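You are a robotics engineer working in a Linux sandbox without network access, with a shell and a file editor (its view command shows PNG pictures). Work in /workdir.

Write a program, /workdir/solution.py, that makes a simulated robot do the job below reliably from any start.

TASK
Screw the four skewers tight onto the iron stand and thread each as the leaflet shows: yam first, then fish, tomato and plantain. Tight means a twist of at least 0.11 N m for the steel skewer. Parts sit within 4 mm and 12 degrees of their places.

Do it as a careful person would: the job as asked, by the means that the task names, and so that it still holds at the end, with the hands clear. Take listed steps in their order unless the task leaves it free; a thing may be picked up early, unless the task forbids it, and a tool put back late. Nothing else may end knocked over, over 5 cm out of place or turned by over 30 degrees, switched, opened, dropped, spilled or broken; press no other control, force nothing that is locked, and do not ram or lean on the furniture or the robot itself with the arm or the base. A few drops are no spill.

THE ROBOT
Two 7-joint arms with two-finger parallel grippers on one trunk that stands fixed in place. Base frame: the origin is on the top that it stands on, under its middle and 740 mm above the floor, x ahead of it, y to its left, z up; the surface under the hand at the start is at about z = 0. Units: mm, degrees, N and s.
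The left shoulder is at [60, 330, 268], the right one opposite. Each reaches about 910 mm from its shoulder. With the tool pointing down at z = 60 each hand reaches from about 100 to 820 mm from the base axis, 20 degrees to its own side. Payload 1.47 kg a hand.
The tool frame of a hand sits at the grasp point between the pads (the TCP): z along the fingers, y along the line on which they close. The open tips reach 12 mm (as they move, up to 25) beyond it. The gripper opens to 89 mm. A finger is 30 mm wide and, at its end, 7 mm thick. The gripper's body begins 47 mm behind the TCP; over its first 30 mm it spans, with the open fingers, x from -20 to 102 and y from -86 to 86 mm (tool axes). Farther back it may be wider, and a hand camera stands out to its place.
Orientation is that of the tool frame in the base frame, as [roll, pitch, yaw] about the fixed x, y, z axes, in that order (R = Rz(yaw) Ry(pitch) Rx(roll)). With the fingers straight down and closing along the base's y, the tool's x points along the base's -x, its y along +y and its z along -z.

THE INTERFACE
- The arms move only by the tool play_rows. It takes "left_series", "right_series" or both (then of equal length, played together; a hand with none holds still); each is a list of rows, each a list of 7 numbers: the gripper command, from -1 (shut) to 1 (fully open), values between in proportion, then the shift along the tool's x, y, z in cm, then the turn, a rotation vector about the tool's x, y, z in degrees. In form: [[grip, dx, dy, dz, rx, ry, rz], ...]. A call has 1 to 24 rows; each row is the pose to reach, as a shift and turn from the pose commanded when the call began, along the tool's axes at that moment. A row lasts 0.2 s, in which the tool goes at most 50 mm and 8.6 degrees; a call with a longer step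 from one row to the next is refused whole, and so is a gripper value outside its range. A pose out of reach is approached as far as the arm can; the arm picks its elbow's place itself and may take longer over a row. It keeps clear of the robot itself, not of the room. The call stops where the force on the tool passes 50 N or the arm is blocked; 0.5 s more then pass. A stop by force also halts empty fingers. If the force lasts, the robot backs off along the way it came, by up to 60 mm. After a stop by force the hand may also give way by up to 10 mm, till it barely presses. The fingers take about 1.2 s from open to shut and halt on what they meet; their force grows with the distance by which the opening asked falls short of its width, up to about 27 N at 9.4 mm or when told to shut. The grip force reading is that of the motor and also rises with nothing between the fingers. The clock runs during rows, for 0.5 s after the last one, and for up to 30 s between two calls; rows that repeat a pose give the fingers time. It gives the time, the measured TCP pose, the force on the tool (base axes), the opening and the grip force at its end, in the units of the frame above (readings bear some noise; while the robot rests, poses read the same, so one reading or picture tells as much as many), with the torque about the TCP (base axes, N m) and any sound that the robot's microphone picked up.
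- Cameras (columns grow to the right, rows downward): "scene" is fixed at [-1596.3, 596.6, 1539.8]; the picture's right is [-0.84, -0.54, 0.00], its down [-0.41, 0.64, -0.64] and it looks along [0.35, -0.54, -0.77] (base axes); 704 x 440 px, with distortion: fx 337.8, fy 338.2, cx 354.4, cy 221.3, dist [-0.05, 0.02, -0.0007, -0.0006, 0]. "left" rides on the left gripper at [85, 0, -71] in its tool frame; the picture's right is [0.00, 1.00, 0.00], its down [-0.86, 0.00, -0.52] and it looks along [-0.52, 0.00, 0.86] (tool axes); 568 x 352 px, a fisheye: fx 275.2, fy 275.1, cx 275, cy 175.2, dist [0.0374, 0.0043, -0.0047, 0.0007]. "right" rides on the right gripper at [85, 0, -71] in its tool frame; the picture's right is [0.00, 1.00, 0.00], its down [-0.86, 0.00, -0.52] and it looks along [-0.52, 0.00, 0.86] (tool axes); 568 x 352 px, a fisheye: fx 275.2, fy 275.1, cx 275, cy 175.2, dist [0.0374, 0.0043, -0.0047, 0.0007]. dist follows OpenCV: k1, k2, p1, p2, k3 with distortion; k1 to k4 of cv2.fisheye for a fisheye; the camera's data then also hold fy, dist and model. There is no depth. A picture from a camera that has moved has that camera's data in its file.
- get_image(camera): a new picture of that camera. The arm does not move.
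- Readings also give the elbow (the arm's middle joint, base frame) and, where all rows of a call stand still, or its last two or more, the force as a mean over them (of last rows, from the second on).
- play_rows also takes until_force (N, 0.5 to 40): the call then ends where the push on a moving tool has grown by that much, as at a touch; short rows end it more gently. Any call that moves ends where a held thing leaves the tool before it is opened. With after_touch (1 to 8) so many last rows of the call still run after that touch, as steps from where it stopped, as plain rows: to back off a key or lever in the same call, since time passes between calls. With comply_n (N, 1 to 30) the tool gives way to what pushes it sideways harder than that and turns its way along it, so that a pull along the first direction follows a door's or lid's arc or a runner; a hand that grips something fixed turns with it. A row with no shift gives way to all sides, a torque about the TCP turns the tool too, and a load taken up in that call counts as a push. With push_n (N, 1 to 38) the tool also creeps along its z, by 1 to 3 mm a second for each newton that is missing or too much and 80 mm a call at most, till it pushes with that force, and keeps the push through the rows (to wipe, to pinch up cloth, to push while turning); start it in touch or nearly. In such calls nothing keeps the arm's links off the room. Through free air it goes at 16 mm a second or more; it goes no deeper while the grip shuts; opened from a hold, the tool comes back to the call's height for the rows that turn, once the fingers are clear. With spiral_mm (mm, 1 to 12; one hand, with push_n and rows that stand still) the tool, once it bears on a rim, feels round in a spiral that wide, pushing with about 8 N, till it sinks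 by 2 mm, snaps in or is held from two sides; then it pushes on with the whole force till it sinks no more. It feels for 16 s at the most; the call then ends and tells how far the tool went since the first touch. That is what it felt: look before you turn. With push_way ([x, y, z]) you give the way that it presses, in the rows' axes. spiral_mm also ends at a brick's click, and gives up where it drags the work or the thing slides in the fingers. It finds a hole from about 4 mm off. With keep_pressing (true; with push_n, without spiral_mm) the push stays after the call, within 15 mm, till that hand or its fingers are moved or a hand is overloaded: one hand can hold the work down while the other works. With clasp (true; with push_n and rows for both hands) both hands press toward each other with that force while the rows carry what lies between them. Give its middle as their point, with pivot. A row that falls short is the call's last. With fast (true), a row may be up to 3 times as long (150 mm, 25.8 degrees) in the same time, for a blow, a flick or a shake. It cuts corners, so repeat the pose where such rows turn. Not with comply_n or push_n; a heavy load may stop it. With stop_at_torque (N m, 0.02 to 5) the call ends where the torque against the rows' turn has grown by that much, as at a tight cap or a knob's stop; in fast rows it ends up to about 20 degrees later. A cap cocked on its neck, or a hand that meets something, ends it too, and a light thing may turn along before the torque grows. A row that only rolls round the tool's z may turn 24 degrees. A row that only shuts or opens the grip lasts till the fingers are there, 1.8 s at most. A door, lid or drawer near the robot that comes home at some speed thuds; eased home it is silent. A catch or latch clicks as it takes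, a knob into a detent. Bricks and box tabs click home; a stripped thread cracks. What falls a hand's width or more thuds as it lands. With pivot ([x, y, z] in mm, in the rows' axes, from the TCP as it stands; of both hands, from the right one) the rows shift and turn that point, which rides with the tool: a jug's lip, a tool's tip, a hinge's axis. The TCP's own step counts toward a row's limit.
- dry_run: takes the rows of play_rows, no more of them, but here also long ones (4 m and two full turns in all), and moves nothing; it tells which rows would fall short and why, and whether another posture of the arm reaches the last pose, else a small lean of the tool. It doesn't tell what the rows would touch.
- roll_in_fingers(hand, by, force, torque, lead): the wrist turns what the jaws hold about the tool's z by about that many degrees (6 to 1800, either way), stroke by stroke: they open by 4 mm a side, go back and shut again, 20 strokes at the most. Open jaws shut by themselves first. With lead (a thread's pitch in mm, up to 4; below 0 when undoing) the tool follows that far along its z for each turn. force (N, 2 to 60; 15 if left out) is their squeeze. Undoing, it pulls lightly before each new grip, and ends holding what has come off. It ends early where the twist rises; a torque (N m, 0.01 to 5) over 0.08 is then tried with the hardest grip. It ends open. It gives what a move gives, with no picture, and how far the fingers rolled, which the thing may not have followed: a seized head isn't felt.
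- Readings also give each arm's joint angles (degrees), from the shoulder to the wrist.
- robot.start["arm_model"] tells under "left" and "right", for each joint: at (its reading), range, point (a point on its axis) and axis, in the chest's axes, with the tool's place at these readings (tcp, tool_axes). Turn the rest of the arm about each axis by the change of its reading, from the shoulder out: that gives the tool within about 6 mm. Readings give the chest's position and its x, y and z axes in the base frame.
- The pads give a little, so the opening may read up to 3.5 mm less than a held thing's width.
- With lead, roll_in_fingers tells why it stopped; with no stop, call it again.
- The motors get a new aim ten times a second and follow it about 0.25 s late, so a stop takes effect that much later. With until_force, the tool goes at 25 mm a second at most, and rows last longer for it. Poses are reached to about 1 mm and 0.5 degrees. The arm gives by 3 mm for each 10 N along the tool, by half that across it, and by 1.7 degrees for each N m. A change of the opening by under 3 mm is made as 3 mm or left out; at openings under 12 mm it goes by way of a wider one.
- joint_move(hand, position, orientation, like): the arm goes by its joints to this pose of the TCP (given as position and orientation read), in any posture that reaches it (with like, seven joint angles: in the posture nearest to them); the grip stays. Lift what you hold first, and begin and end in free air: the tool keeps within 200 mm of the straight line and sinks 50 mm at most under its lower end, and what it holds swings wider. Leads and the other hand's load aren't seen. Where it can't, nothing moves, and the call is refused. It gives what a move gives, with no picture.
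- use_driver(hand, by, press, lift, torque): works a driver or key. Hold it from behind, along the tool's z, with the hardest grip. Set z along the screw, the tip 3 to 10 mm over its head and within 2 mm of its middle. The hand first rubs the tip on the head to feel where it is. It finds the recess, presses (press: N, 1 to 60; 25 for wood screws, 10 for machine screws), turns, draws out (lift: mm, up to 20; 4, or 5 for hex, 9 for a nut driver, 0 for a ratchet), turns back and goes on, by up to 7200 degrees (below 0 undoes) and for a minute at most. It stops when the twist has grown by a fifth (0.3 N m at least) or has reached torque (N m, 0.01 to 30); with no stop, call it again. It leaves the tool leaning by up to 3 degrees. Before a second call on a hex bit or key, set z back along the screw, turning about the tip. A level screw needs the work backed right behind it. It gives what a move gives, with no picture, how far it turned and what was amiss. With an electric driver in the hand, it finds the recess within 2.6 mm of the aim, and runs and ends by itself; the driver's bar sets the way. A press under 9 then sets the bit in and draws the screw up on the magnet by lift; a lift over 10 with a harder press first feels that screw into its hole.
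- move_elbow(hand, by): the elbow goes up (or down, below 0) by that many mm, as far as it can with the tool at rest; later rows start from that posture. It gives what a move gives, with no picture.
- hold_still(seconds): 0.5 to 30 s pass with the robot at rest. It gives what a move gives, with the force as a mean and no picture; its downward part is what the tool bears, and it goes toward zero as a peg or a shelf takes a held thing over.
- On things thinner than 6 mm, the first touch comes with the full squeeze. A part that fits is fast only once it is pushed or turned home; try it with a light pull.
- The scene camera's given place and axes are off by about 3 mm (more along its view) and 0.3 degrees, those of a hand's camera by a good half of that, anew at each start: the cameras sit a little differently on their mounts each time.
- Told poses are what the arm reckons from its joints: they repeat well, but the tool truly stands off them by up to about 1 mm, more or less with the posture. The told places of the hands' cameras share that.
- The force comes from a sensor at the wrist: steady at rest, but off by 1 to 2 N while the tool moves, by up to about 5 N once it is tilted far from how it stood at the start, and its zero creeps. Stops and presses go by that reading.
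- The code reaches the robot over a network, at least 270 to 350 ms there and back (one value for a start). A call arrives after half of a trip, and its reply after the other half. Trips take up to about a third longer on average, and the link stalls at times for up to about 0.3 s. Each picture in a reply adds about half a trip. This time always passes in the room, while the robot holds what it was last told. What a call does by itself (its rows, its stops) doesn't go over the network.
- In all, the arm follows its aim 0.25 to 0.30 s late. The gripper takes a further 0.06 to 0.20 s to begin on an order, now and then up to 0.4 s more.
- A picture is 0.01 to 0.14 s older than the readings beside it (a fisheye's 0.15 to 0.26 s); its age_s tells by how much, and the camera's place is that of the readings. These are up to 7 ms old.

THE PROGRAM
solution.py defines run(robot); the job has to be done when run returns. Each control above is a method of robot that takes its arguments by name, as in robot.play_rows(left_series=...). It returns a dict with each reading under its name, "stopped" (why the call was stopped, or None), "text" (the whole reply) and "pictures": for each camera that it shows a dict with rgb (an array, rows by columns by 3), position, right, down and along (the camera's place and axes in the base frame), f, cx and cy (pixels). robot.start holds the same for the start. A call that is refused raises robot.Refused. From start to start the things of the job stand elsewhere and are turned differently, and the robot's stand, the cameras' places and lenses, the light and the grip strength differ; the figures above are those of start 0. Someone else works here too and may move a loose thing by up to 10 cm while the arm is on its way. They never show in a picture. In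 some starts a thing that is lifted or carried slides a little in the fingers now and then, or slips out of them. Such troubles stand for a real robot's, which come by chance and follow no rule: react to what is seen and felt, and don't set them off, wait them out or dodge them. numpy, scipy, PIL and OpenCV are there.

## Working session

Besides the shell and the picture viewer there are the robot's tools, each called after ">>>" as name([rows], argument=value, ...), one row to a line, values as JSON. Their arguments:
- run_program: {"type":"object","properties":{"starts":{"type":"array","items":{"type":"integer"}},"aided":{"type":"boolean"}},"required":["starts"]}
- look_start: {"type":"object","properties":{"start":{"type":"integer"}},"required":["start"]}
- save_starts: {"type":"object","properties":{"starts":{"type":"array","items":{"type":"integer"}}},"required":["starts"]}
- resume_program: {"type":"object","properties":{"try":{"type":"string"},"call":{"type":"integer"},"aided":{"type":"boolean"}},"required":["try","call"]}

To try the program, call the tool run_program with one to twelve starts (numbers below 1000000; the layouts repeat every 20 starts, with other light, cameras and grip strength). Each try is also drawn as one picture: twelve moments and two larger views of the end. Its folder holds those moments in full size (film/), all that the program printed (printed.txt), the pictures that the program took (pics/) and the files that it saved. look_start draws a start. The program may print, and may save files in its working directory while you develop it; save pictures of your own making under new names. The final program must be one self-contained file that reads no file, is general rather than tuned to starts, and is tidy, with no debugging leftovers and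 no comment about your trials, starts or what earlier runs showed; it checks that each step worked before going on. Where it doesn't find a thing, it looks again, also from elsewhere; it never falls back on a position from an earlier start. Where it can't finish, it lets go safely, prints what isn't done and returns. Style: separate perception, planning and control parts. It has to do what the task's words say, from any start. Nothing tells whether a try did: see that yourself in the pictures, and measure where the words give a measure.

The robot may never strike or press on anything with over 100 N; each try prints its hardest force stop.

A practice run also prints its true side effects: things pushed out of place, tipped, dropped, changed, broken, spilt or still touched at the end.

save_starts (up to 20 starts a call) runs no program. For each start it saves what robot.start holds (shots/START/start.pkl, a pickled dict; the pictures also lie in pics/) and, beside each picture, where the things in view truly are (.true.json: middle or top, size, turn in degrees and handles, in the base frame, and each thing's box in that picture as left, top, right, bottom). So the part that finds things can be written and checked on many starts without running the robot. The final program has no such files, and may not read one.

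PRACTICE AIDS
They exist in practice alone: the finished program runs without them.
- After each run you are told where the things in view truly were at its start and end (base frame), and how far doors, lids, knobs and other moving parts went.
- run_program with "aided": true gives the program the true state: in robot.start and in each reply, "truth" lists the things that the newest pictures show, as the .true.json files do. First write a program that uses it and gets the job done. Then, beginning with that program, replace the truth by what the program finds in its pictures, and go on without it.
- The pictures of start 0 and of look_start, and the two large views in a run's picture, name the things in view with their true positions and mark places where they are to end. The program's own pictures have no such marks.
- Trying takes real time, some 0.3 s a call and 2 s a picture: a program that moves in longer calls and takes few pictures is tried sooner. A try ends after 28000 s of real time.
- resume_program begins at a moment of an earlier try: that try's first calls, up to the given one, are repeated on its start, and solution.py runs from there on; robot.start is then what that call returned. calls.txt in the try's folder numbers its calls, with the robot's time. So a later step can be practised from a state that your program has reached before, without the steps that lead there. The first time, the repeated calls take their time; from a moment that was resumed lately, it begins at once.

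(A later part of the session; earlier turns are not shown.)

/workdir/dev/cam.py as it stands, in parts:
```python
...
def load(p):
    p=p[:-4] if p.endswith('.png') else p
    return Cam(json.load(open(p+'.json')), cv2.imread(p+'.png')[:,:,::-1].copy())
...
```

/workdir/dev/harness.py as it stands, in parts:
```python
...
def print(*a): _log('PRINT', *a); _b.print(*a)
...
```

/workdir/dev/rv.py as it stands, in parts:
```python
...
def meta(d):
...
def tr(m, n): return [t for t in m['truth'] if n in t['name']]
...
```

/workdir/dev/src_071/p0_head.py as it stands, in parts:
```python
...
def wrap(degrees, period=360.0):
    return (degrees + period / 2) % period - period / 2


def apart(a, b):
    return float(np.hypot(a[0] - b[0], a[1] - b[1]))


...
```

>>> run_program(starts=[600,601,602,603,604,605,606,607,608,609,610,611])

```text
start 600: the program ran to its end; ended at 1326 s after 713 calls; force stops 0; side effects: none; picture: runs/071_start600/film.png
truly, at the start (base frame, mm): iron skewer stand middle [247.0, -154.0, 13.0], turned -84.0 degrees; yam chunk middle [209.0, 202.0, 15.0], turned -90.0 degrees; fish chunk middle [198.0, -312.0, 15.0], turned -90.0 degrees; cherry tomato middle [198.0, -378.0, 17.0], turned -90.0 degrees; plantain chunk middle [273.0, 202.0, 14.0], turned -90.0 degrees; yam chunk middle [209.0, 144.0, 15.0], turned -90.0 degrees; fish chunk middle [256.0, -312.0, 15.0], turned -90.0 degrees; cherry tomato middle [256.0, -378.0, 17.0], turned -90.0 degrees; plantain chunk middle [273.0, 144.0, 14.0], turned -90.0 degrees; yam chunk middle [209.0, 86.0, 15.0], turned -90.0 degrees; fish chunk middle [314.0, -312.0, 15.0], turned -90.0 degrees; cherry tomato middle [314.0, -378.0, 17.0], turned -90.0 degrees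; plantain chunk middle [273.0, 86.0, 14.0], turned -90.0 degrees; yam chunk middle [209.0, 28.0, 15.0], turned -90.0 degrees; fish chunk middle [372.0, -312.0, 15.0], turned -90.0 degrees; cherry tomato middle [372.0, -378.0, 17.0], turned -90.0 degrees
truly, at the end (base frame, mm): iron skewer stand middle [247.0, -154.0, 13.0], turned -84.0 degrees; yam chunk middle [282.0, -111.0, 43.0], turned -84.0 degrees; fish chunk middle [282.0, -111.0, 65.0], turned -82.0 degrees; cherry tomato middle [282.0, -111.0, 88.0], turned -84.0 degrees; plantain chunk middle [204.0, -119.0, 110.0], turned -84.0 degrees; yam chunk middle [204.0, -119.0, 43.0], turned -85.0 degrees; fish chunk middle [204.0, -119.0, 65.0], turned -85.0 degrees; cherry tomato middle [204.0, -119.0, 88.0], turned -84.0 degrees; plantain chunk middle [290.0, -188.0, 110.0], turned -83.0 degrees; plantain chunk middle [212.0, -196.0, 110.0], turned -85.0 degrees; yam chunk middle [211.0, -197.0, 43.0], turned -79.0 degrees; fish chunk middle [212.0, -197.0, 65.0], turned -85.0 degrees; cherry tomato middle [212.0, -197.0, 88.0], turned -84.0 degrees; plantain chunk middle [281.0, -111.0, 110.0], turned -42.0 degrees; steel skewer middle [282.0, -111.0, 78.0], turned -90.0 degrees; steel skewer middle [204.0, -119.0, 78.0], turned -90.0 degrees
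Setback: the fingers closed on no yam.
Done. The skewers took 0.26, 0.28, 0.26, 0.29 N m.

start 601: the program ran to its end; ended at 1267 s after 703 calls; force stops 0; side effects: none; picture: runs/071_start601/film.png
truly, at the start (base frame, mm): iron skewer stand middle [351.0, -168.0, 13.0], turned -90.0 degrees; yam chunk middle [259.0, 152.0, 15.0], turned -90.0 degrees; fish chunk middle [248.0, -362.0, 15.0], turned -90.0 degrees; cherry tomato middle [248.0, -428.0, 17.0], turned -90.0 degrees; plantain chunk middle [323.0, 152.0, 14.0], turned -90.0 degrees; yam chunk middle [259.0, 94.0, 15.0], turned -90.0 degrees; fish chunk middle [306.0, -362.0, 15.0], turned -90.0 degrees; cherry tomato middle [306.0, -428.0, 17.0], turned -90.0 degrees; plantain chunk middle [323.0, 94.0, 14.0], turned -90.0 degrees; yam chunk middle [259.0, 36.0, 15.0], turned -90.0 degrees; fish chunk middle [364.0, -362.0, 15.0], turned -90.0 degrees; cherry tomato middle [364.0, -428.0, 17.0], turned -90.0 degrees; plantain chunk middle [323.0, 36.0, 14.0], turned -90.0 degrees; yam chunk middle [259.0, -22.0, 15.0], turned -90.0 degrees; fish chunk middle [422.0, -362.0, 15.0], turned -90.0 degrees; cherry tomato middle [422.0, -428.0, 17.0], turned -90.0 degrees
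truly, at the end (base frame, mm): iron skewer stand middle [350.0, -168.0, 13.0], turned -90.0 degrees; yam chunk middle [389.0, -130.0, 43.0], turned -92.0 degrees; fish chunk middle [389.0, -130.0, 65.0], turned -91.0 degrees; cherry tomato middle [390.0, -130.0, 88.0], turned -96.0 degrees; plantain chunk middle [311.0, -129.0, 110.0], turned -90.0 degrees; yam chunk middle [312.0, -128.0, 43.0], turned -91.0 degrees; fish chunk middle [311.0, -130.0, 65.0], turned -87.0 degrees; cherry tomato middle [312.0, -129.0, 88.0], turned -97.0 degrees; plantain chunk middle [388.0, -208.0, 110.0], turned -90.0 degrees; plantain chunk middle [310.0, -207.0, 110.0], turned -90.0 degrees; yam chunk middle [311.0, -207.0, 43.0], turned -90.0 degrees; fish chunk middle [311.0, -206.0, 65.0], turned -91.0 degrees; cherry tomato middle [311.0, -207.0, 88.0], turned -90.0 degrees; plantain chunk middle [389.0, -130.0, 110.0], turned -45.0 degrees; steel skewer middle [389.0, -130.0, 78.0], turned -90.0 degrees; steel skewer middle [311.0, -129.0, 78.0], turned -90.0 degrees
Done. The skewers took 0.24, 0.22, 0.25, 0.24 N m.

start 602: the program ran to its end; ended at 1182 s after 653 calls; force stops 0; side effects: none; picture: runs/071_start602/film.png
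truly, at the start (base frame, mm): iron skewer stand middle [306.0, -188.0, 13.0], turned -87.0 degrees; yam chunk middle [259.0, 152.0, 15.0], turned -90.0 degrees; fish chunk middle [246.0, -359.0, 15.0], turned -86.0 degrees; cherry tomato middle [251.0, -425.0, 17.0], turned -86.0 degrees; plantain chunk middle [323.0, 152.0, 14.0], turned -90.0 degrees; yam chunk middle [259.0, 94.0, 15.0], turned -90.0 degrees; fish chunk middle [304.0, -355.0, 15.0], turned -86.0 degrees; cherry tomato middle [309.0, -421.0, 17.0], turned -86.0 degrees; plantain chunk middle [323.0, 94.0, 14.0], turned -90.0 degrees; yam chunk middle [259.0, 36.0, 15.0], turned -90.0 degrees; fish chunk middle [362.0, -351.0, 15.0], turned -86.0 degrees; cherry tomato middle [367.0, -416.0, 17.0], turned -86.0 degrees; plantain chunk middle [341.0, 34.0, 14.0], turned 171.0 degrees; yam chunk middle [259.0, -22.0, 15.0], turned -90.0 degrees; fish chunk middle [420.0, -346.0, 15.0], turned -86.0 degrees; cherry tomato middle [425.0, -412.0, 17.0], turned -86.0 degrees
truly, at the end (base frame, mm): iron skewer stand middle [306.0, -188.0, 13.0], turned -87.0 degrees; yam chunk middle [343.0, -147.0, 43.0], turned -87.0 degrees; fish chunk middle [343.0, -147.0, 65.0], turned -87.0 degrees; cherry tomato middle [344.0, -147.0, 88.0], turned -82.0 degrees; plantain chunk middle [343.0, -148.0, 110.0], turned -83.0 degrees; yam chunk middle [265.0, -150.0, 43.0], turned -87.0 degrees; fish chunk middle [265.0, -151.0, 65.0], turned -87.0 degrees; cherry tomato middle [266.0, -150.0, 88.0], turned -83.0 degrees; plantain chunk middle [266.0, -151.0, 110.0], turned -87.0 degrees; yam chunk middle [347.0, -225.0, 43.0], turned -88.0 degrees; fish chunk middle [347.0, -224.0, 65.0], turned -90.0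 degrees; cherry tomato middle [347.0, -225.0, 88.0], turned -83.0 degrees; plantain chunk middle [269.0, -229.0, 110.0], turned 174.0 degrees; yam chunk middle [268.0, -229.0, 43.0], turned -88.0 degrees; fish chunk middle [270.0, -229.0, 65.0], turned -90.0 degrees; cherry tomato middle [269.0, -228.0, 88.0], turned -82.0 degrees
Done. The skewers took 0.22, 0.22, 0.19, 0.26 N m.

start 603: the program ran to its end; ended at 1189 s after 651 calls; force stops 0; side effects: none; picture: runs/071_start603/film.png
truly, at the start (base frame, mm): iron skewer stand middle [302.0, -120.0, 13.0], turned -91.0 degrees; yam chunk middle [259.0, 202.0, 15.0], turned -90.0 degrees; fish chunk middle [252.0, -303.0, 15.0], turned -98.0 degrees; cherry tomato middle [243.0, -368.0, 17.0], turned -98.0 degrees; plantain chunk middle [323.0, 202.0, 14.0], turned -90.0 degrees; yam chunk middle [259.0, 144.0, 15.0], turned -90.0 degrees; fish chunk middle [310.0, -311.0, 15.0], turned -98.0 degrees; cherry tomato middle [300.0, -376.0, 17.0], turned -98.0 degrees; plantain chunk middle [323.0, 144.0, 14.0], turned -90.0 degrees; yam chunk middle [259.0, 86.0, 15.0], turned -90.0 degrees; fish chunk middle [367.0, -319.0, 15.0], turned -98.0 degrees; cherry tomato middle [358.0, -384.0, 17.0], turned -98.0 degrees; plantain chunk middle [323.0, 86.0, 14.0], turned -90.0 degrees; yam chunk middle [259.0, 28.0, 15.0], turned -90.0 degrees; fish chunk middle [424.0, -327.0, 15.0], turned -98.0 degrees; cherry tomato middle [415.0, -392.0, 17.0], turned -98.0 degrees
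truly, at the end (base frame, mm): iron skewer stand middle [302.0, -120.0, 13.0], turned -91.0 degrees; fish chunk middle [341.0, -81.0, 65.0], turned -89.0 degrees; cherry tomato middle [341.0, -82.0, 88.0], turned -101.0 degrees; plantain chunk middle [264.0, -80.0, 110.0], turned -91.0 degrees; yam chunk middle [340.0, -159.0, 43.0], turned -86.0 degrees; plantain chunk middle [340.0, -159.0, 110.0], turned -91.0 degrees; yam chunk middle [263.0, -158.0, 43.0], turned -91.0 degrees; fish chunk middle [340.0, -160.0, 65.0], turned -76.0 degrees; cherry tomato middle [340.0, -159.0, 88.0], turned -100.0 degrees; plantain chunk middle [262.0, -159.0, 110.0], turned -91.0 degrees; yam chunk middle [342.0, -81.0, 43.0], turned -99.0 degrees; fish chunk middle [261.0, -158.0, 65.0], turned -87.0 degrees; cherry tomato middle [262.0, -158.0, 88.0], turned -100.0 degrees; plantain chunk middle [341.0, -82.0, 110.0], turned 134.0 degrees; steel skewer middle [341.0, -82.0, 78.0], turned -90.0 degrees; steel skewer middle [263.0, -80.0, 78.0], turned -90.0 degrees
Done. The skewers took 0.20, 0.20, 0.23, 0.19 N m.

start 604: the program ran to its end; ended at 1267 s after 673 calls; force stops 0; side effects: none; picture: runs/071_start604/film.png
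truly, at the start (base frame, mm): iron skewer stand middle [306.0, -184.0, 13.0], turned -97.0 degrees; yam chunk middle [259.0, 152.0, 15.0], turned -90.0 degrees; fish chunk middle [248.0, -362.0, 15.0], turned -90.0 degrees; cherry tomato middle [248.0, -428.0, 17.0], turned -90.0 degrees; plantain chunk middle [323.0, 152.0, 14.0], turned -90.0 degrees; yam chunk middle [259.0, 94.0, 15.0], turned -90.0 degrees; fish chunk middle [306.0, -362.0, 15.0], turned -90.0 degrees; cherry tomato middle [306.0, -428.0, 17.0], turned -90.0 degrees; plantain chunk middle [337.0, 97.0, 14.0], turned -18.0 degrees; yam chunk middle [259.0, 36.0, 15.0], turned -90.0 degrees; fish chunk middle [364.0, -362.0, 15.0], turned -90.0 degrees; cherry tomato middle [364.0, -428.0, 17.0], turned -90.0 degrees; plantain chunk middle [323.0, 36.0, 14.0], turned -90.0 degrees; yam chunk middle [259.0, -22.0, 15.0], turned -90.0 degrees; fish chunk middle [422.0, -362.0, 15.0], turned -90.0 degrees; cherry tomato middle [422.0, -428.0, 17.0], turned -90.0 degrees
truly, at the end (base frame, mm): iron skewer stand middle [306.0, -184.0, 13.0], turned -97.0 degrees; yam chunk middle [271.0, -141.0, 43.0], turned -97.0 degrees; fish chunk middle [349.0, -150.0, 65.0], turned -97.0 degrees; cherry tomato middle [349.0, -150.0, 88.0], turned -97.0 degrees; plantain chunk middle [272.0, -141.0, 110.0], turned -97.0 degrees; yam chunk middle [339.0, -228.0, 43.0], turned -98.0 degrees; fish chunk middle [272.0, -140.0, 65.0], turned -101.0 degrees; cherry tomato middle [272.0, -141.0, 88.0], turned -97.0 degrees; plantain chunk middle [339.0, -228.0, 110.0], turned -25.0 degrees; yam chunk middle [262.0, -218.0, 43.0], turned -96.0 degrees; plantain chunk middle [262.0, -218.0, 110.0], turned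 -96.0 degrees; yam chunk middle [349.0, -150.0, 43.0], turned -99.0 degrees; fish chunk middle [262.0, -218.0, 65.0], turned -96.0 degrees; cherry tomato middle [262.0, -217.0, 88.0], turned -97.0 degrees; plantain chunk middle [349.0, -150.0, 110.0], turned -52.0 degrees; steel skewer middle [349.0, -150.0, 78.0], turned -90.0 degrees
Done. The skewers took 0.20, 0.20, 0.24, 0.24 N m.

start 605: the program ran to its end; ended at 1374 s after 770 calls; force stops 0; side effects: none; picture: runs/071_start605/film.png
truly, at the start (base frame, mm): iron skewer stand middle [324.0, -194.0, 13.0], turned -81.0 degrees; yam chunk middle [257.0, 154.0, 15.0], turned -89.0 degrees; fish chunk middle [251.0, -360.0, 15.0], turned -98.0 degrees; cherry tomato middle [242.0, -426.0, 17.0], turned -98.0 degrees; plantain chunk middle [321.0, 155.0, 14.0], turned -89.0 degrees; yam chunk middle [258.0, 96.0, 15.0], turned -89.0 degrees; fish chunk middle [309.0, -368.0, 15.0], turned -98.0 degrees; cherry tomato middle [300.0, -434.0, 17.0], turned -98.0 degrees; plantain chunk middle [322.0, 97.0, 14.0], turned -89.0 degrees; yam chunk middle [260.0, 38.0, 15.0], turned -89.0 degrees; fish chunk middle [366.0, -376.0, 15.0], turned -98.0 degrees; cherry tomato middle [357.0, -442.0, 17.0], turned -98.0 degrees; plantain chunk middle [341.0, 40.0, 14.0], turned 29.0 degrees; yam chunk middle [261.0, -20.0, 15.0], turned -89.0 degrees; fish chunk middle [424.0, -384.0, 15.0], turned -98.0 degrees; cherry tomato middle [415.0, -450.0, 17.0], turned -98.0 degrees
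truly, at the end (base frame, mm): iron skewer stand middle [324.0, -193.0, 13.0], turned -81.0 degrees; yam chunk middle [357.0, -148.0, 43.0], turned -85.0 degrees; fish chunk middle [356.0, -148.0, 65.0], turned -82.0 degrees; cherry tomato middle [357.0, -148.0, 88.0], turned -90.0 degrees; plantain chunk middle [356.0, -148.0, 110.0], turned -79.0 degrees; yam chunk middle [280.0, -160.0, 43.0], turned -76.0 degrees; fish chunk middle [279.0, -160.0, 65.0], turned -83.0 degrees; cherry tomato middle [279.0, -160.0, 88.0], turned -90.0 degrees; plantain chunk middle [279.0, -161.0, 110.0], turned -78.0 degrees; yam chunk middle [368.0, -226.0, 43.0], turned -81.0 degrees; fish chunk middle [369.0, -225.0, 65.0], turned -76.0 degrees; plantain chunk middle [291.0, -238.0, 110.0], turned 39.0 degrees; yam chunk middle [292.0, -237.0, 43.0], turned -79.0 degrees; fish chunk middle [291.0, -238.0, 65.0], turned -82.0 degrees; cherry tomato middle [291.0, -238.0, 88.0], turned -90.0 degrees; plantain chunk middle [369.0, -226.0, 110.0], turned 45.0 degrees
A part is no longer where it was seen; looking for it again.
Done. The skewers took 0.20, 0.17, 0.19, 0.21 N m.

start 606: the program ran to its end; ended at 1260 s after 686 calls; force stops 0; side effects: none; picture: runs/071_start606/film.png
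truly, at the start (base frame, mm): iron skewer stand middle [298.0, -204.0, 13.0], turned -90.0 degrees; yam chunk middle [259.0, 152.0, 15.0], turned -90.0 degrees; fish chunk middle [248.0, -362.0, 15.0], turned -90.0 degrees; cherry tomato middle [248.0, -428.0, 17.0], turned -90.0 degrees; plantain chunk middle [323.0, 152.0, 14.0], turned -90.0 degrees; yam chunk middle [259.0, 94.0, 15.0], turned -90.0 degrees; fish chunk middle [306.0, -362.0, 15.0], turned -90.0 degrees; cherry tomato middle [306.0, -428.0, 17.0], turned -90.0 degrees; plantain chunk middle [323.0, 94.0, 14.0], turned -90.0 degrees; yam chunk middle [259.0, 36.0, 15.0], turned -90.0 degrees; fish chunk middle [364.0, -362.0, 15.0], turned -90.0 degrees; cherry tomato middle [364.0, -428.0, 17.0], turned -90.0 degrees; plantain chunk middle [323.0, 36.0, 14.0], turned -90.0 degrees; yam chunk middle [259.0, -22.0, 15.0], turned -90.0 degrees; fish chunk middle [422.0, -362.0, 15.0], turned -90.0 degrees; cherry tomato middle [422.0, -428.0, 17.0], turned -90.0 degrees
truly, at the end (base frame, mm): iron skewer stand middle [299.0, -203.0, 13.0], turned -90.0 degrees; yam chunk middle [338.0, -165.0, 43.0], turned -89.0 degrees; fish chunk middle [337.0, -165.0, 65.0], turned -92.0 degrees; cherry tomato middle [338.0, -164.0, 88.0], turned -90.0 degrees; plantain chunk middle [260.0, -165.0, 110.0], turned -89.0 degrees; yam chunk middle [260.0, -165.0, 43.0], turned -84.0 degrees; fish chunk middle [260.0, -164.0, 65.0], turned -94.0 degrees; cherry tomato middle [260.0, -164.0, 88.0], turned -50.0 degrees; plantain chunk middle [338.0, -242.0, 110.0], turned -89.0 degrees; yam chunk middle [338.0, -242.0, 43.0], turned -89.0 degrees; fish chunk middle [338.0, -242.0, 65.0], turned -90.0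 degrees; plantain chunk middle [260.0, -243.0, 110.0], turned -89.0 degrees; yam chunk middle [260.0, -242.0, 43.0], turned -89.0 degrees; fish chunk middle [260.0, -243.0, 65.0], turned -91.0 degrees; cherry tomato middle [260.0, -242.0, 88.0], turned -90.0 degrees; plantain chunk middle [337.0, -165.0, 110.0], turned -165.0 degrees
Setback: the fingers closed on no tomato.
Done. The skewers took 0.24, 0.22, 0.24, 0.27 N m.

start 607: the program ran to its end; ended at 1408 s after 807 calls; force stops 0; side effects: none; picture: runs/071_start607/film.png
truly, at the start (base frame, mm): iron skewer stand middle [267.0, -183.0, 13.0], turned 77.0 degrees; yam chunk middle [209.0, 152.0, 15.0], turned -90.0 degrees; fish chunk middle [196.0, -357.0, 15.0], turned -91.0 degrees; cherry tomato middle [195.0, -423.0, 17.0], turned -91.0 degrees; plantain chunk middle [273.0, 152.0, 14.0], turned -90.0 degrees; yam chunk middle [209.0, 94.0, 15.0], turned -90.0 degrees; fish chunk middle [254.0, -358.0, 15.0], turned -91.0 degrees; cherry tomato middle [252.0, -424.0, 17.0], turned -91.0 degrees; plantain chunk middle [273.0, 94.0, 14.0], turned -90.0 degrees; yam chunk middle [209.0, 36.0, 15.0], turned -90.0 degrees; fish chunk middle [312.0, -359.0, 15.0], turned -91.0 degrees; cherry tomato middle [310.0, -425.0, 17.0], turned -91.0 degrees; plantain chunk middle [273.0, 36.0, 14.0], turned -90.0 degrees; yam chunk middle [209.0, -22.0, 15.0], turned -90.0 degrees; fish chunk middle [370.0, -360.0, 15.0], turned -91.0 degrees; cherry tomato middle [368.0, -426.0, 17.0], turned -91.0 degrees
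truly, at the end (base frame, mm): iron skewer stand middle [267.0, -182.0, 13.0], turned 76.0 degrees; yam chunk middle [240.0, -135.0, 43.0], turned -103.0 degrees; fish chunk middle [315.0, -153.0, 65.0], turned -103.0 degrees; cherry tomato middle [315.0, -154.0, 88.0], turned -105.0 degrees; plantain chunk middle [239.0, -135.0, 110.0], turned -103.0 degrees; yam chunk middle [296.0, -229.0, 43.0], turned -98.0 degrees; fish chunk middle [239.0, -135.0, 65.0], turned -102.0 degrees; cherry tomato middle [239.0, -136.0, 88.0], turned -105.0 degrees; plantain chunk middle [297.0, -230.0, 110.0], turned -105.0 degrees; yam chunk middle [221.0, -211.0, 43.0], turned -104.0 degrees; plantain chunk middle [220.0, -211.0, 110.0], turned -103.0 degrees; yam chunk middle [315.0, -154.0, 43.0], turned -102.0 degrees; fish chunk middle [220.0, -211.0, 65.0], turned -101.0 degrees; cherry tomato middle [220.0, -210.0, 88.0], turned -105.0 degrees; plantain chunk middle [315.0, -153.0, 110.0], turned 158.0 degrees; steel skewer middle [315.0, -154.0, 78.0], turned -90.0 degrees
Setback: the left hand stopped in row 3 (left hand): the held thing left the tool; the commanded pose is now the measured one.
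Setback: the fingers met something on their way down to the fish.
Done. The skewers took 0.18, 0.20, 0.20, 0.20 N m.

start 608: the program ran to its end; ended at 1224 s after 701 calls; force stops 0; side effects: none; picture: runs/071_start608/film.png
truly, at the start (base frame, mm): iron skewer stand middle [309.0, -191.0, 13.0], turned -96.0 degrees; yam chunk middle [262.0, 157.0, 15.0], turned -94.0 degrees; fish chunk middle [248.0, -362.0, 15.0], turned -90.0 degrees; cherry tomato middle [248.0, -428.0, 17.0], turned -90.0 degrees; plantain chunk middle [326.0, 152.0, 14.0], turned -94.0 degrees; yam chunk middle [258.0, 99.0, 15.0], turned -94.0 degrees; fish chunk middle [306.0, -362.0, 15.0], turned -90.0 degrees; cherry tomato middle [306.0, -428.0, 17.0], turned -90.0 degrees; plantain chunk middle [322.0, 94.0, 14.0], turned -94.0 degrees; yam chunk middle [253.0, 41.0, 15.0], turned -94.0 degrees; fish chunk middle [364.0, -362.0, 15.0], turned -90.0 degrees; cherry tomato middle [364.0, -428.0, 17.0], turned -90.0 degrees; plantain chunk middle [317.0, 37.0, 14.0], turned -94.0 degrees; yam chunk middle [249.0, -16.0, 15.0], turned -94.0 degrees; fish chunk middle [422.0, -362.0, 15.0], turned -90.0 degrees; cherry tomato middle [422.0, -428.0, 17.0], turned -90.0 degrees
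truly, at the end (base frame, mm): iron skewer stand middle [309.0, -190.0, 13.0], turned -96.0 degrees; yam chunk middle [351.0, -156.0, 43.0], turned -99.0 degrees; fish chunk middle [351.0, -156.0, 65.0], turned -99.0 degrees; cherry tomato middle [352.0, -155.0, 88.0], turned -97.0 degrees; plantain chunk middle [351.0, -156.0, 110.0], turned -101.0 degrees; yam chunk middle [274.0, -147.0, 43.0], turned -93.0 degrees; fish chunk middle [275.0, -148.0, 65.0], turned -93.0 degrees; cherry tomato middle [274.0, -147.0, 88.0], turned -96.0 degrees; plantain chunk middle [343.0, -233.0, 110.0], turned -101.0 degrees; yam chunk middle [343.0, -233.0, 43.0], turned -98.0 degrees; fish chunk middle [342.0, -233.0, 65.0], turned -97.0 degrees; plantain chunk middle [265.0, -225.0, 110.0], turned -101.0 degrees; yam chunk middle [265.0, -225.0, 43.0], turned -97.0 degrees; fish chunk middle [265.0, -225.0, 65.0], turned -97.0 degrees; cherry tomato middle [266.0, -225.0, 88.0], turned -108.0 degrees; plantain chunk middle [274.0, -148.0, 110.0], turned -115.0 degrees
Done. The skewers took 0.22, 0.27, 0.18, 0.24 N m.

start 609: the program ran to its end; ended at 1380 s after 797 calls; force stops 0; side effects: none; picture: runs/071_start609/film.png
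truly, at the start (base frame, mm): iron skewer stand middle [248.0, -93.0, 13.0], turned -83.0 degrees; yam chunk middle [209.0, 252.0, 15.0], turned -90.0 degrees; fish chunk middle [198.0, -262.0, 15.0], turned -90.0 degrees; cherry tomato middle [198.0, -328.0, 17.0], turned -90.0 degrees; plantain chunk middle [273.0, 252.0, 14.0], turned -90.0 degrees; yam chunk middle [209.0, 194.0, 15.0], turned -90.0 degrees; fish chunk middle [256.0, -262.0, 15.0], turned -90.0 degrees; cherry tomato middle [256.0, -328.0, 17.0], turned -90.0 degrees; plantain chunk middle [273.0, 194.0, 14.0], turned -90.0 degrees; yam chunk middle [209.0, 136.0, 15.0], turned -90.0 degrees; fish chunk middle [314.0, -262.0, 15.0], turned -90.0 degrees; cherry tomato middle [314.0, -328.0, 17.0], turned -90.0 degrees; plantain chunk middle [273.0, 136.0, 14.0], turned -90.0 degrees; yam chunk middle [209.0, 78.0, 15.0], turned -90.0 degrees; fish chunk middle [372.0, -262.0, 15.0], turned -90.0 degrees; cherry tomato middle [372.0, -328.0, 17.0], turned -90.0 degrees
truly, at the end (base frame, mm): iron skewer stand middle [247.0, -93.0, 13.0], turned -83.0 degrees; yam chunk middle [281.0, -50.0, 43.0], turned -85.0 degrees; fish chunk middle [281.0, -50.0, 65.0], turned -85.0 degrees; cherry tomato middle [281.0, -51.0, 88.0], turned -83.0 degrees; plantain chunk middle [281.0, -50.0, 110.0], turned -83.0 degrees; yam chunk middle [204.0, -59.0, 43.0], turned -82.0 degrees; fish chunk middle [203.0, -59.0, 65.0], turned -82.0 degrees; cherry tomato middle [203.0, -59.0, 88.0], turned -80.0 degrees; plantain chunk middle [290.0, -127.0, 110.0], turned -83.0 degrees; plantain chunk middle [212.0, -137.0, 110.0], turned -83.0 degrees; yam chunk middle [213.0, -136.0, 43.0], turned -83.0 degrees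; fish chunk middle [213.0, -137.0, 65.0], turned -81.0 degrees; cherry tomato middle [213.0, -138.0, 88.0], turned -83.0 degrees; plantain chunk middle [203.0, -60.0, 110.0], turned -112.0 degrees; steel skewer middle [281.0, -50.0, 78.0], turned -90.0 degrees; steel skewer middle [204.0, -59.0, 78.0], turned -90.0 degrees
Setback: the fingers closed on no yam.
Setback: the fingers closed on no yam.
Done. The skewers took 0.22, 0.23, 0.18, 0.24 N m.

start 610: the program ran to its end; ended at 1278 s after 711 calls; force stops 0; side effects: none; picture: runs/071_start610/film.png
truly, at the start (base frame, mm): iron skewer stand middle [286.0, -172.0, 13.0], turned 93.0 degrees; yam chunk middle [259.0, 152.0, 15.0], turned -90.0 degrees; fish chunk middle [248.0, -366.0, 15.0], turned -93.0 degrees; cherry tomato middle [244.0, -432.0, 17.0], turned -93.0 degrees; plantain chunk middle [323.0, 152.0, 14.0], turned -90.0 degrees; yam chunk middle [259.0, 94.0, 15.0], turned -90.0 degrees; fish chunk middle [306.0, -369.0, 15.0], turned -93.0 degrees; cherry tomato middle [302.0, -435.0, 17.0], turned -93.0 degrees; plantain chunk middle [323.0, 94.0, 14.0], turned -90.0 degrees; yam chunk middle [259.0, 36.0, 15.0], turned -90.0 degrees; fish chunk middle [363.0, -372.0, 15.0], turned -93.0 degrees; cherry tomato middle [360.0, -438.0, 17.0], turned -93.0 degrees; plantain chunk middle [311.0, 23.0, 14.0], turned -68.0 degrees; yam chunk middle [259.0, -22.0, 15.0], turned -90.0 degrees; fish chunk middle [421.0, -375.0, 15.0], turned -93.0 degrees; cherry tomato middle [418.0, -441.0, 17.0], turned -93.0 degrees
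truly, at the end (base frame, mm): iron skewer stand middle [285.0, -171.0, 13.0], turned 92.0 degrees; yam chunk middle [325.0, -209.0, 43.0], turned -87.0 degrees; fish chunk middle [323.0, -130.0, 65.0], turned -87.0 degrees; cherry tomato middle [322.0, -131.0, 88.0], turned -91.0 degrees; plantain chunk middle [244.0, -134.0, 110.0], turned -88.0 degrees; yam chunk middle [248.0, -212.0, 43.0], turned -84.0 degrees; fish chunk middle [245.0, -134.0, 65.0], turned -91.0 degrees; cherry tomato middle [245.0, -134.0, 88.0], turned -94.0 degrees; plantain chunk middle [326.0, -208.0, 110.0], turned -92.0 degrees; yam chunk middle [323.0, -130.0, 43.0], turned -88.0 degrees; fish chunk middle [325.0, -209.0, 65.0], turned -87.0 degrees; plantain chunk middle [247.0, -212.0, 110.0], turned -66.0 degrees; yam chunk middle [246.0, -134.0, 43.0], turned -93.0 degrees; fish chunk middle [248.0, -213.0, 65.0], turned -85.0 degrees; cherry tomato middle [248.0, -212.0, 88.0], turned -91.0 degrees; plantain chunk middle [323.0, -131.0, 110.0], turned 44.0 degrees
Done. The skewers took 0.21, 0.20, 0.22, 0.23 N m.

start 611: the program ran to its end; ended at 1218 s after 662 calls; force stops 0; side effects: none; picture: runs/071_start611/film.png
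truly, at the start (base frame, mm): iron skewer stand middle [365.0, -196.0, 13.0], turned -84.0 degrees; yam chunk middle [259.0, 152.0, 15.0], turned -90.0 degrees; fish chunk middle [246.0, -364.0, 15.0], turned -93.0 degrees; cherry tomato middle [243.0, -430.0, 17.0], turned -93.0 degrees; plantain chunk middle [323.0, 152.0, 14.0], turned -90.0 degrees; yam chunk middle [259.0, 94.0, 15.0], turned -90.0 degrees; fish chunk middle [304.0, -367.0, 15.0], turned -93.0 degrees; cherry tomato middle [301.0, -433.0, 17.0], turned -93.0 degrees; plantain chunk middle [323.0, 94.0, 14.0], turned -90.0 degrees; yam chunk middle [259.0, 36.0, 15.0], turned -90.0 degrees; fish chunk middle [362.0, -369.0, 15.0], turned -93.0 degrees; cherry tomato middle [359.0, -435.0, 17.0], turned -93.0 degrees; plantain chunk middle [323.0, 36.0, 14.0], turned -90.0 degrees; yam chunk middle [259.0, -22.0, 15.0], turned -90.0 degrees; fish chunk middle [420.0, -372.0, 15.0], turned -93.0 degrees; cherry tomato middle [417.0, -438.0, 17.0], turned -93.0 degrees
truly, at the end (base frame, mm): iron skewer stand middle [365.0, -196.0, 13.0], turned -84.0 degrees; yam chunk middle [400.0, -152.0, 43.0], turned -83.0 degrees; fish chunk middle [400.0, -152.0, 65.0], turned -83.0 degrees; cherry tomato middle [399.0, -153.0, 88.0], turned -90.0 degrees; plantain chunk middle [400.0, -153.0, 110.0], turned -83.0 degrees; yam chunk middle [322.0, -162.0, 43.0], turned -84.0 degrees; fish chunk middle [321.0, -161.0, 65.0], turned -84.0 degrees; cherry tomato middle [322.0, -162.0, 88.0], turned -87.0 degrees; plantain chunk middle [322.0, -162.0, 110.0], turned -84.0 degrees; yam chunk middle [407.0, -230.0, 43.0], turned -83.0 degrees; plantain chunk middle [408.0, -231.0, 110.0], turned -85.0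 degrees; yam chunk middle [330.0, -238.0, 43.0], turned -84.0 degrees; fish chunk middle [330.0, -238.0, 65.0], turned -84.0 degrees; cherry tomato middle [330.0, -238.0, 88.0], turned -87.0 degrees; plantain chunk middle [331.0, -239.0, 110.0], turned -83.0 degrees; steel skewer middle [400.0, -153.0, 78.0], turned -90.0 degrees
Done. The skewers took 0.21, 0.20, 0.22, 0.25 N m.
```

View /workdir/runs/071_start603/film.png

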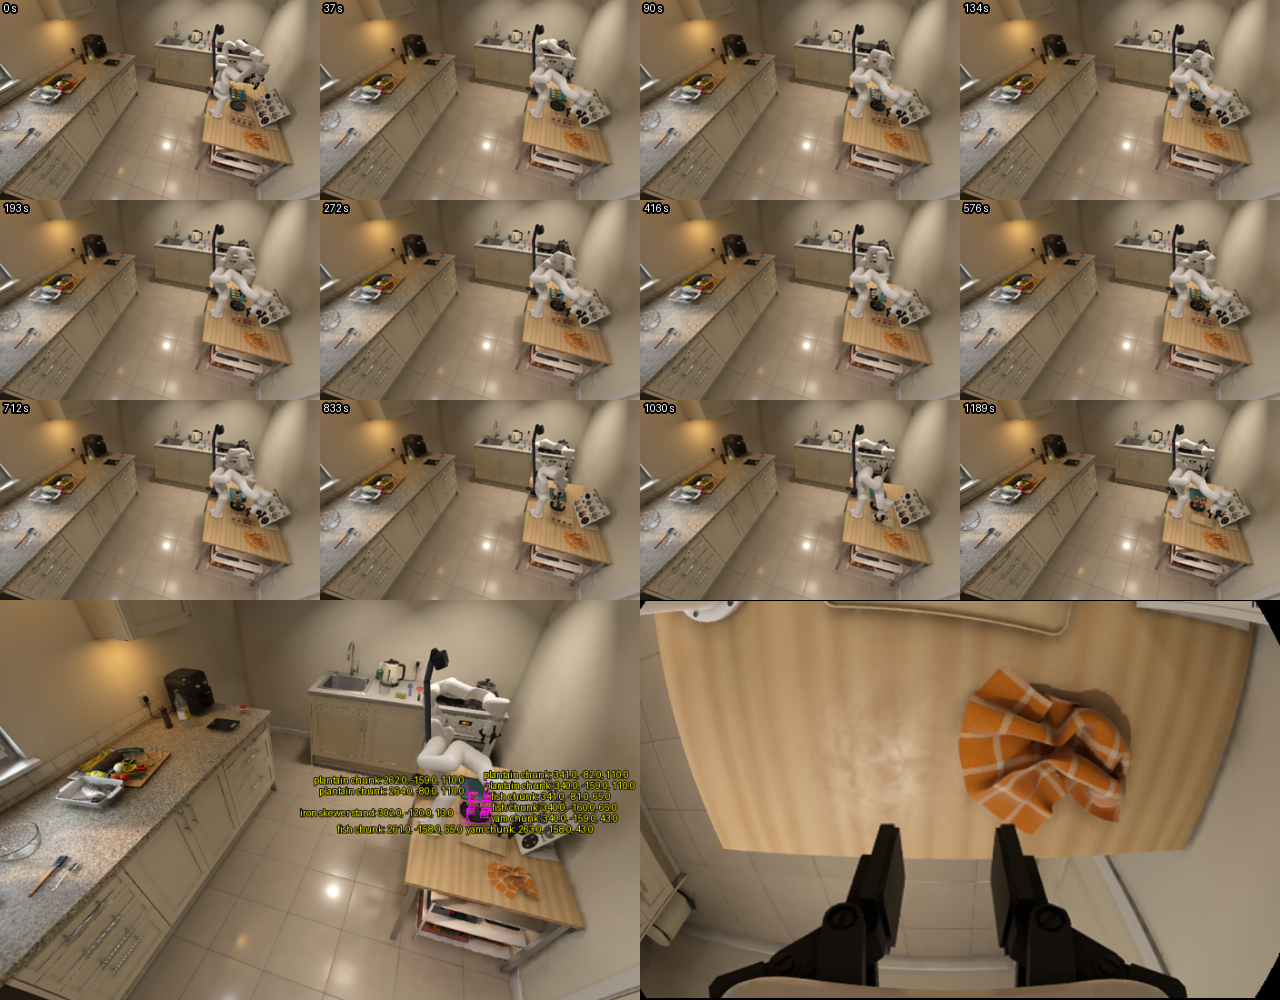

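```bash
cd /workdir; ls runs/071_start603/pics | wc -l; ls runs/071_start603/pics | tail -8; head -5 runs/071_start603/calls.txt | cut -c1-250; cat runs/071_start603/pics/$(ls runs/071_start603/pics | grep json | tail -1); cat dev/mont.py dev/rv.py
```

```text
240
693_left.json
693_left.png
699_left.json
699_left.png
702_left.json
702_left.png
708_left.json
708_left.png
1 1.5 s move_elbow
2 5.2 s play_rows
3 8.9 s play_rows
4 9.2 s get_image
5 11.5 s play_rows
{"position": [255.0, -81.3, 262.5], "right": [0.0145, 0.9999, 0.0055], "down": [0.856, -0.0153, 0.5167], "along": [0.5168, -0.0028, -0.8561], "f": 275.2, "cx": 275.0, "cy": 175.2, "fy": 275.1, "dist": [0.0374, 0.0043, -0.0047, 0.0007], "model": "fisheye", "age_s": 0.256}import sys, cv2, numpy as np, os
def mont(files, out, cols=2, scale=1.0, crop=None, rot=False):
    ims=[]
    for f in files:
        im=cv2.imread(f) if isinstance(f,str) else f
        if crop: im=im[crop[1]:crop[3],crop[0]:crop[2]]
        if rot: im=im[::-1,::-1].copy()
        im=cv2.resize(im,None,fx=scale,fy=scale,interpolation=cv2.INTER_CUBIC if scale>1 else cv2.INTER_AREA)
        if isinstance(f,str): cv2.putText(im,os.path.basename(f)[:-4],(4,14),0,0.5,(0,255,0),1)
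        ims.append(im)
    while len(ims)%cols: ims.append(np.zeros_like(ims[0]))
    cv2.imwrite(out,np.vstack([np.hstack(ims[i:i+cols]) for i in range(0,len(ims),cols)]))
if __name__=='__main__':
    import argparse
    a=argparse.ArgumentParser(); a.add_argument('out'); a.add_argument('files',nargs='+'); a.add_argument('-c',type=int,default=2); a.add_argument('-s',type=float,default=1); a.add_argument('--crop'); a.add_argument('-r',action='store_true')
    a=a.parse_args(); mont(a.files,a.out,a.c,a.s,[int(x) for x in a.crop.split(',')] if a.crop else None,a.r)
"""views of runs made with the harness"""
import sys, os, glob, json, numpy as np, cv2, functools
sys.path.insert(0, '/workdir/dev')
src = ''.join(open(f).read() for f in sorted(glob.glob('/workdir/src/p*.py')))
open('/workdir/dev/_all.py', 'w').write(src)
from _all import *
np.set_printoptions(suppress=True, precision=2, linewidth=200, legacy='1.25')
@functools.cache
def meta(d):
    if not d.startswith('/'): d = glob.glob('/workdir/runs/' + d)[-1]
    M = json.load(open(d + '/meta.json'))
    F = sorted([f for f in glob.glob(d + '/pics/*.png') if not os.path.basename(f).startswith('000')], key=lambda f: int(os.path.basename(f).split('_')[0]))
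    F = F[-len(M):] if len(F) > len(M) else F
    for m, f in zip(M, F):
        m['file'] = f; m['run'] = d; m['p'] = np.array(m['p']); m['R'] = np.array(m['R'])
        m['err'] = np.array([k for k in M if k['side'] == m['side']][-1]['mount'][2])
    return M[:len(F)]
@functools.cache
def castof(run, side):
    V = [mkview(m, False) for m in meta(run) if m['side'] == side and m.get('tag') == 'calibrate'][:4]
    c = locate_stand(V[2], V[2].tcp[:2], 25.) if len(V) > 2 else None
    return np.zeros(3, np.float32) if c is None else colour_cast(V, c)
def mkview(m, cast=True):
    d = json.load(open(m['file'][:-4] + '.json')); d['rgb'] = cv2.imread(m['file'])[:, :, ::-1]
    v = View(d, m['p'], m['gap'], Mount(np.array(m['mount'][0]), np.array(m['mount'][1]), m['err'])); v.rgb = d['rgb'].astype(np.float32)
    if cast: v.balance(castof(m['run'], m['side']))
    return v
def atcall(d, n): return min(meta(d), key=lambda m: abs(m['n'] - n))
def tr(m, n): return [t for t in m['truth'] if n in t['name']]
def save(name, ims, cols, scale=1):
    h = max(i.shape[0] for i in ims); w = max(i.shape[1] for i in ims)
    ims = [np.pad(np.clip(i if i.ndim == 3 else np.dstack([i] * 3), 0, 255).astype(np.uint8), ((0, h - i.shape[0] + 1), (0, w - i.shape[1] + 1), (0, 0))) for i in ims]
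    while len(ims) % cols: ims.append(np.zeros_like(ims[0]))
    im = np.vstack([np.hstack(ims[i:i + cols]) for i in range(0, len(ims), cols)])
    cv2.imwrite('/workdir/pics/' + name, cv2.resize(im, None, fx=scale, fy=scale, interpolation=cv2.INTER_CUBIC if scale > 1 else cv2.INTER_AREA)[:, :, ::-1])
if __name__ == '__main__':
    ims = []
    for a in sys.argv[1:]:
        d, ns = a.split(':')
        for n in ns.split(','): m = atcall(d, int(n)); print(m['file'], m['tag'], m['p']); ims.append(cv2.imread(m['file'])[:, :, ::-1])
    save('a.png', ims, 2 if len(ims) < 5 else 3)
```

```bash
cd /workdir; cat > dev/flat.py <<'EOF'
"""flat.py RUN x y z first last: the pictures of a plain run laid flat round a place"""
import sys, glob, json, os, numpy as np, cv2
run, x, y, z, a, b = sys.argv[1], *map(float, sys.argv[2:7])
near = float(sys.argv[7]) if len(sys.argv) > 7 else 170
d = glob.glob('/workdir/runs/' + run)[-1]
ims = []
for f in sorted(glob.glob(d + '/pics/*_[lr]*.png'), key=lambda f: int(os.path.basename(f).split('_')[0])):
    n = int(os.path.basename(f).split('_')[0])
    if not a <= n <= b: continue
    c = json.load(open(f[:-4] + '.json')); p = np.array(c['position'])
    if np.hypot(p[0] - x, p[1] - y) > near: continue
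    o = np.arange(-40, 40, 0.5)
    P = np.stack(np.meshgrid(x - o, y - o, indexing='ij') + (np.full((160, 160), z),), -1) if isinstance(np.meshgrid(o, o), tuple) else np.stack(np.meshgrid(x - o, y - o, indexing='ij') + [np.full((160, 160), z)], -1)
    L = (P - p) @ np.array([c['right'], c['down'], c['along']]).T
    r = np.hypot(L[..., 0], L[..., 1]); t = np.arctan2(r, L[..., 2]); s = t * (1 + t ** 2 * np.polyval(c['dist'][::-1], t ** 2)) / r
    px = (L[..., :2] * s[..., None] * [c['f'], c['fy']] + [c['cx'], c['cy']]).astype(np.float32)
    im = cv2.remap(cv2.imread(f), px, None, cv2.INTER_CUBIC)
    cv2.putText(im, os.path.basename(f)[:-4], (2, 12), 0, 0.4, (0, 255, 0), 1); ims.append(im)
while len(ims) % 8: ims.append(np.zeros_like(ims[0]))
cv2.imwrite('/workdir/pics/a.png', np.vstack([np.hstack(ims[i:i + 8]) for i in range(0, len(ims), 8)]))
EOF
python3 dev/flat.py 071_start603 340 -159 73 460 720 130
```

```text
(no output)
```

View /workdir/pics/a.png

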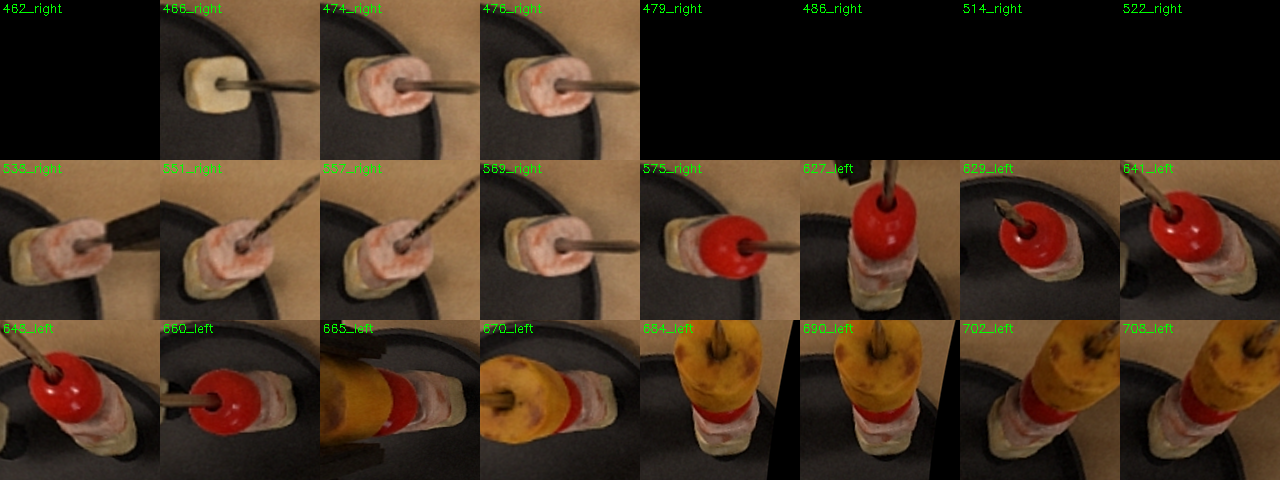

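```bash
cd /workdir; grep -h "sight_spin" runs/0[456]*/log.txt | python3 -c "
import sys,re,numpy as np
R={'yam':[],'fish':[]}
for l in sys.stdin:
    m=re.search(r'-> (-?[\d.]+) true(.*)',l)
    if not m: continue
    t=dict(re.findall(r'(yam|fish) +(-?\d+)',m.group(2)))
    k='fish' if 'fish' in t else 'yam'
    if k in t: R[k].append((float(m.group(1)),float(t[k])))
for k,v in R.items():
    v=np.array(v); e=(v[:,0]-v[:,1]+45)%90-45
    print(k,len(v),'err sd %.1f'%e.std(),'pcts',np.percentile(np.abs(e),[50,90,99,100]))
    print(' true>7:',[(a,b) for a,b in v.tolist() if abs(b)>7 or abs(a)>7])
"; grep -l "turn_on_skewer" dev/*.py; ls -la dev/sq.pkl; cat dev/sq1.py | head -30
```

```text
yam 105 err sd 1.5 pcts [1.25 2.5  3.25 3.5 ]
 true>7: [(7.75, 7.0), (12.75, 14.0), (-12.25, -13.0), (-6.25, -8.0), (11.75, 11.0), (-9.25, -12.0), (9.5, 11.0), (12.25, 11.0), (11.25, 11.0), (11.25, 11.0), (8.0, 5.0), (7.5, 5.0), (9.0, 8.0), (10.0, 9.0), (9.25, 8.0), (10.75, 9.0), (8.0, 7.0), (10.0, 7.0), (7.75, 7.0), (8.75, 7.0), (8.25, 6.0), (7.5, 6.0), (7.25, 5.0), (7.25, 5.0), (10.5, 8.0), (9.25, 8.0), (-9.75, -8.0), (-10.0, -8.0), (8.5, 5.0), (-8.5, -9.0), (-10.75, -9.0), (10.75, 11.0), (-10.25, -9.0), (10.5, 11.0), (-10.5, -9.0)]
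fish 77 err sd 2.0 pcts [1.5  3.25 5.31 5.5 ]
 true>7: [(10.5, 16.0), (10.75, 16.0), (5.75, 8.0), (7.25, 4.0), (-3.25, -8.0)]
dev/_all.py
dev/t50.py
-rw-r--r-- 1 agent agent 630376 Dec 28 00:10 dev/sq.pkl
def _work(job):
    job.twists = [0.2] * 4; job.stacks = [[YAM] for _ in range(4)]
    for h in job.hands.values(): h.rise()
    c = np.array(_true('stand')[0]['centre'][:2]) if _true('stand') else np.array([267., -182.])
    for side in ('left', 'right'):
        hand = job.use(side)
        views = [hand.look_from(Pose(at(c, z), yaw), height=z) for z, yaw in ((260, USUAL_YAW[side]), (190, 1.94 * USUAL_YAW[side]), (190, USUAL_YAW[side]), (190, 0.))]
        hand.mount.error, c = fit_camera_mount(views, c)
        job.stands[side] = Stand(c, stand_yaw(views, c, 0., 45., job.stack_tops())[0])
    for index, d in zip((3, 1, 0, 2), (14, -14, 12, -13)):
        top = job.stack_tops()[index]
        hand = job.use(max(SHOULDERS, key=lambda side: ease(side, turning_pose(side, job.stands[side], index, top))))
        job.sight_stand(hand)
        spin = job.sight_spin(hand, index)
        st = job.stands[hand.side]; tp = turning_pose
        globals()['turning_pose'] = lambda s, st, i, t, sp=0.0: tp(s, st, i, t, sp + 1e-9 if sp else d)
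        job.turn_back(hand, index, spin)
        globals()['turning_pose'] = tp
        job.square_up(index)
Job.work = _work
_run2 = _run
def _run(r):
    r.start = dict(r.start); r.start['pictures'] = {s: r.r.get_image(camera=s)['pictures'][s] for s in ('left', 'right')}
    _run2(r)
```

```bash
cd /workdir; cat dev/t50.py; cat > dev/fs1.py <<'EOF'
"""collects views of square pieces on top of their stacks, with their true turn"""
from rv import *
import pickle
out = []
for d in sorted(glob.glob('/workdir/runs/0[3456]*')):
    if not os.path.exists(d + '/meta.json') or d.split('/')[-1][:3] in ('068', '069'): continue
    try: M = meta(d)
    except Exception: continue
    for m in M:
        if m.get('tag') not in ('sits_on_skewer', 'sight_spin') or not m.get('truth'): continue
        T = [t for t in m['truth'] if apart(t['centre'], m['p']) < 12 and t['centre'][2] > 35 and 'skewer' not in t['name']]
        if not T: continue
        top = max(T, key=lambda t: t['centre'][2]); st = tr(m, 'stand')
        if top['name'][:3] not in ('fis', 'yam') or not st: continue
        if top['name'][:3] == 'yam' and abs(top['centre'][2] - 43) > 2 or top['name'][:3] == 'fis' and abs(top['centre'][2] - 65) > 2: continue
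        out.append(dict(m=m, name=top['name'][:3], c=np.array(top['centre']), yaw=top['yaw'], syaw=st[0]['yaw'], sc=np.array(st[0]['centre'])))
pickle.dump(out, open('/workdir/dev/fs.pkl', 'wb'))
for n in ('yam', 'fis'):
    s = np.array([wrap(o['yaw'] - o['syaw'], 90) for o in out if o['name'] == n and o['m']['tag'] == 'sits_on_skewer'])
    print(n, len(s), np.histogram(np.abs(s), [0, 3, 5, 7, 9, 12, 15, 20, 45])[0])
EOF
cd dev; python3 fs1.py
```

```text
from rv import *
import pickle
D=pickle.load(open('/tmp/sq.pkl','rb')); R={}
for m,n,c,y,sy in D:
    v=mkview(m); food={'yam':YAM,'fish':FISH}[n]; top={'yam':54,'fish':75}[n]
    R.setdefault(n,[]).append((wrap(turn_on_skewer(v,food,m['p'][:2],top)-sy,90),wrap(y-sy,90)))
for k,e in R.items():
    a=np.array(e); e=a[:,0]-a[:,1]; print(k,len(e),'mean %.1f sd %.1f'%(e.mean(),e.std()),np.percentile(e,[0,2,50,98,100]),'trigger',np.mean(abs(a[:,0])>7),'worst missed',abs(a[abs(a[:,0])<=7,1]).max())
    print([tuple(x) for x in a[abs(a[:,1])>=9].astype(int)])
yam 318 [182  32  32  21  22  11   7  11]
fis 329 [203  59  22   8   6   9  10  12]
```

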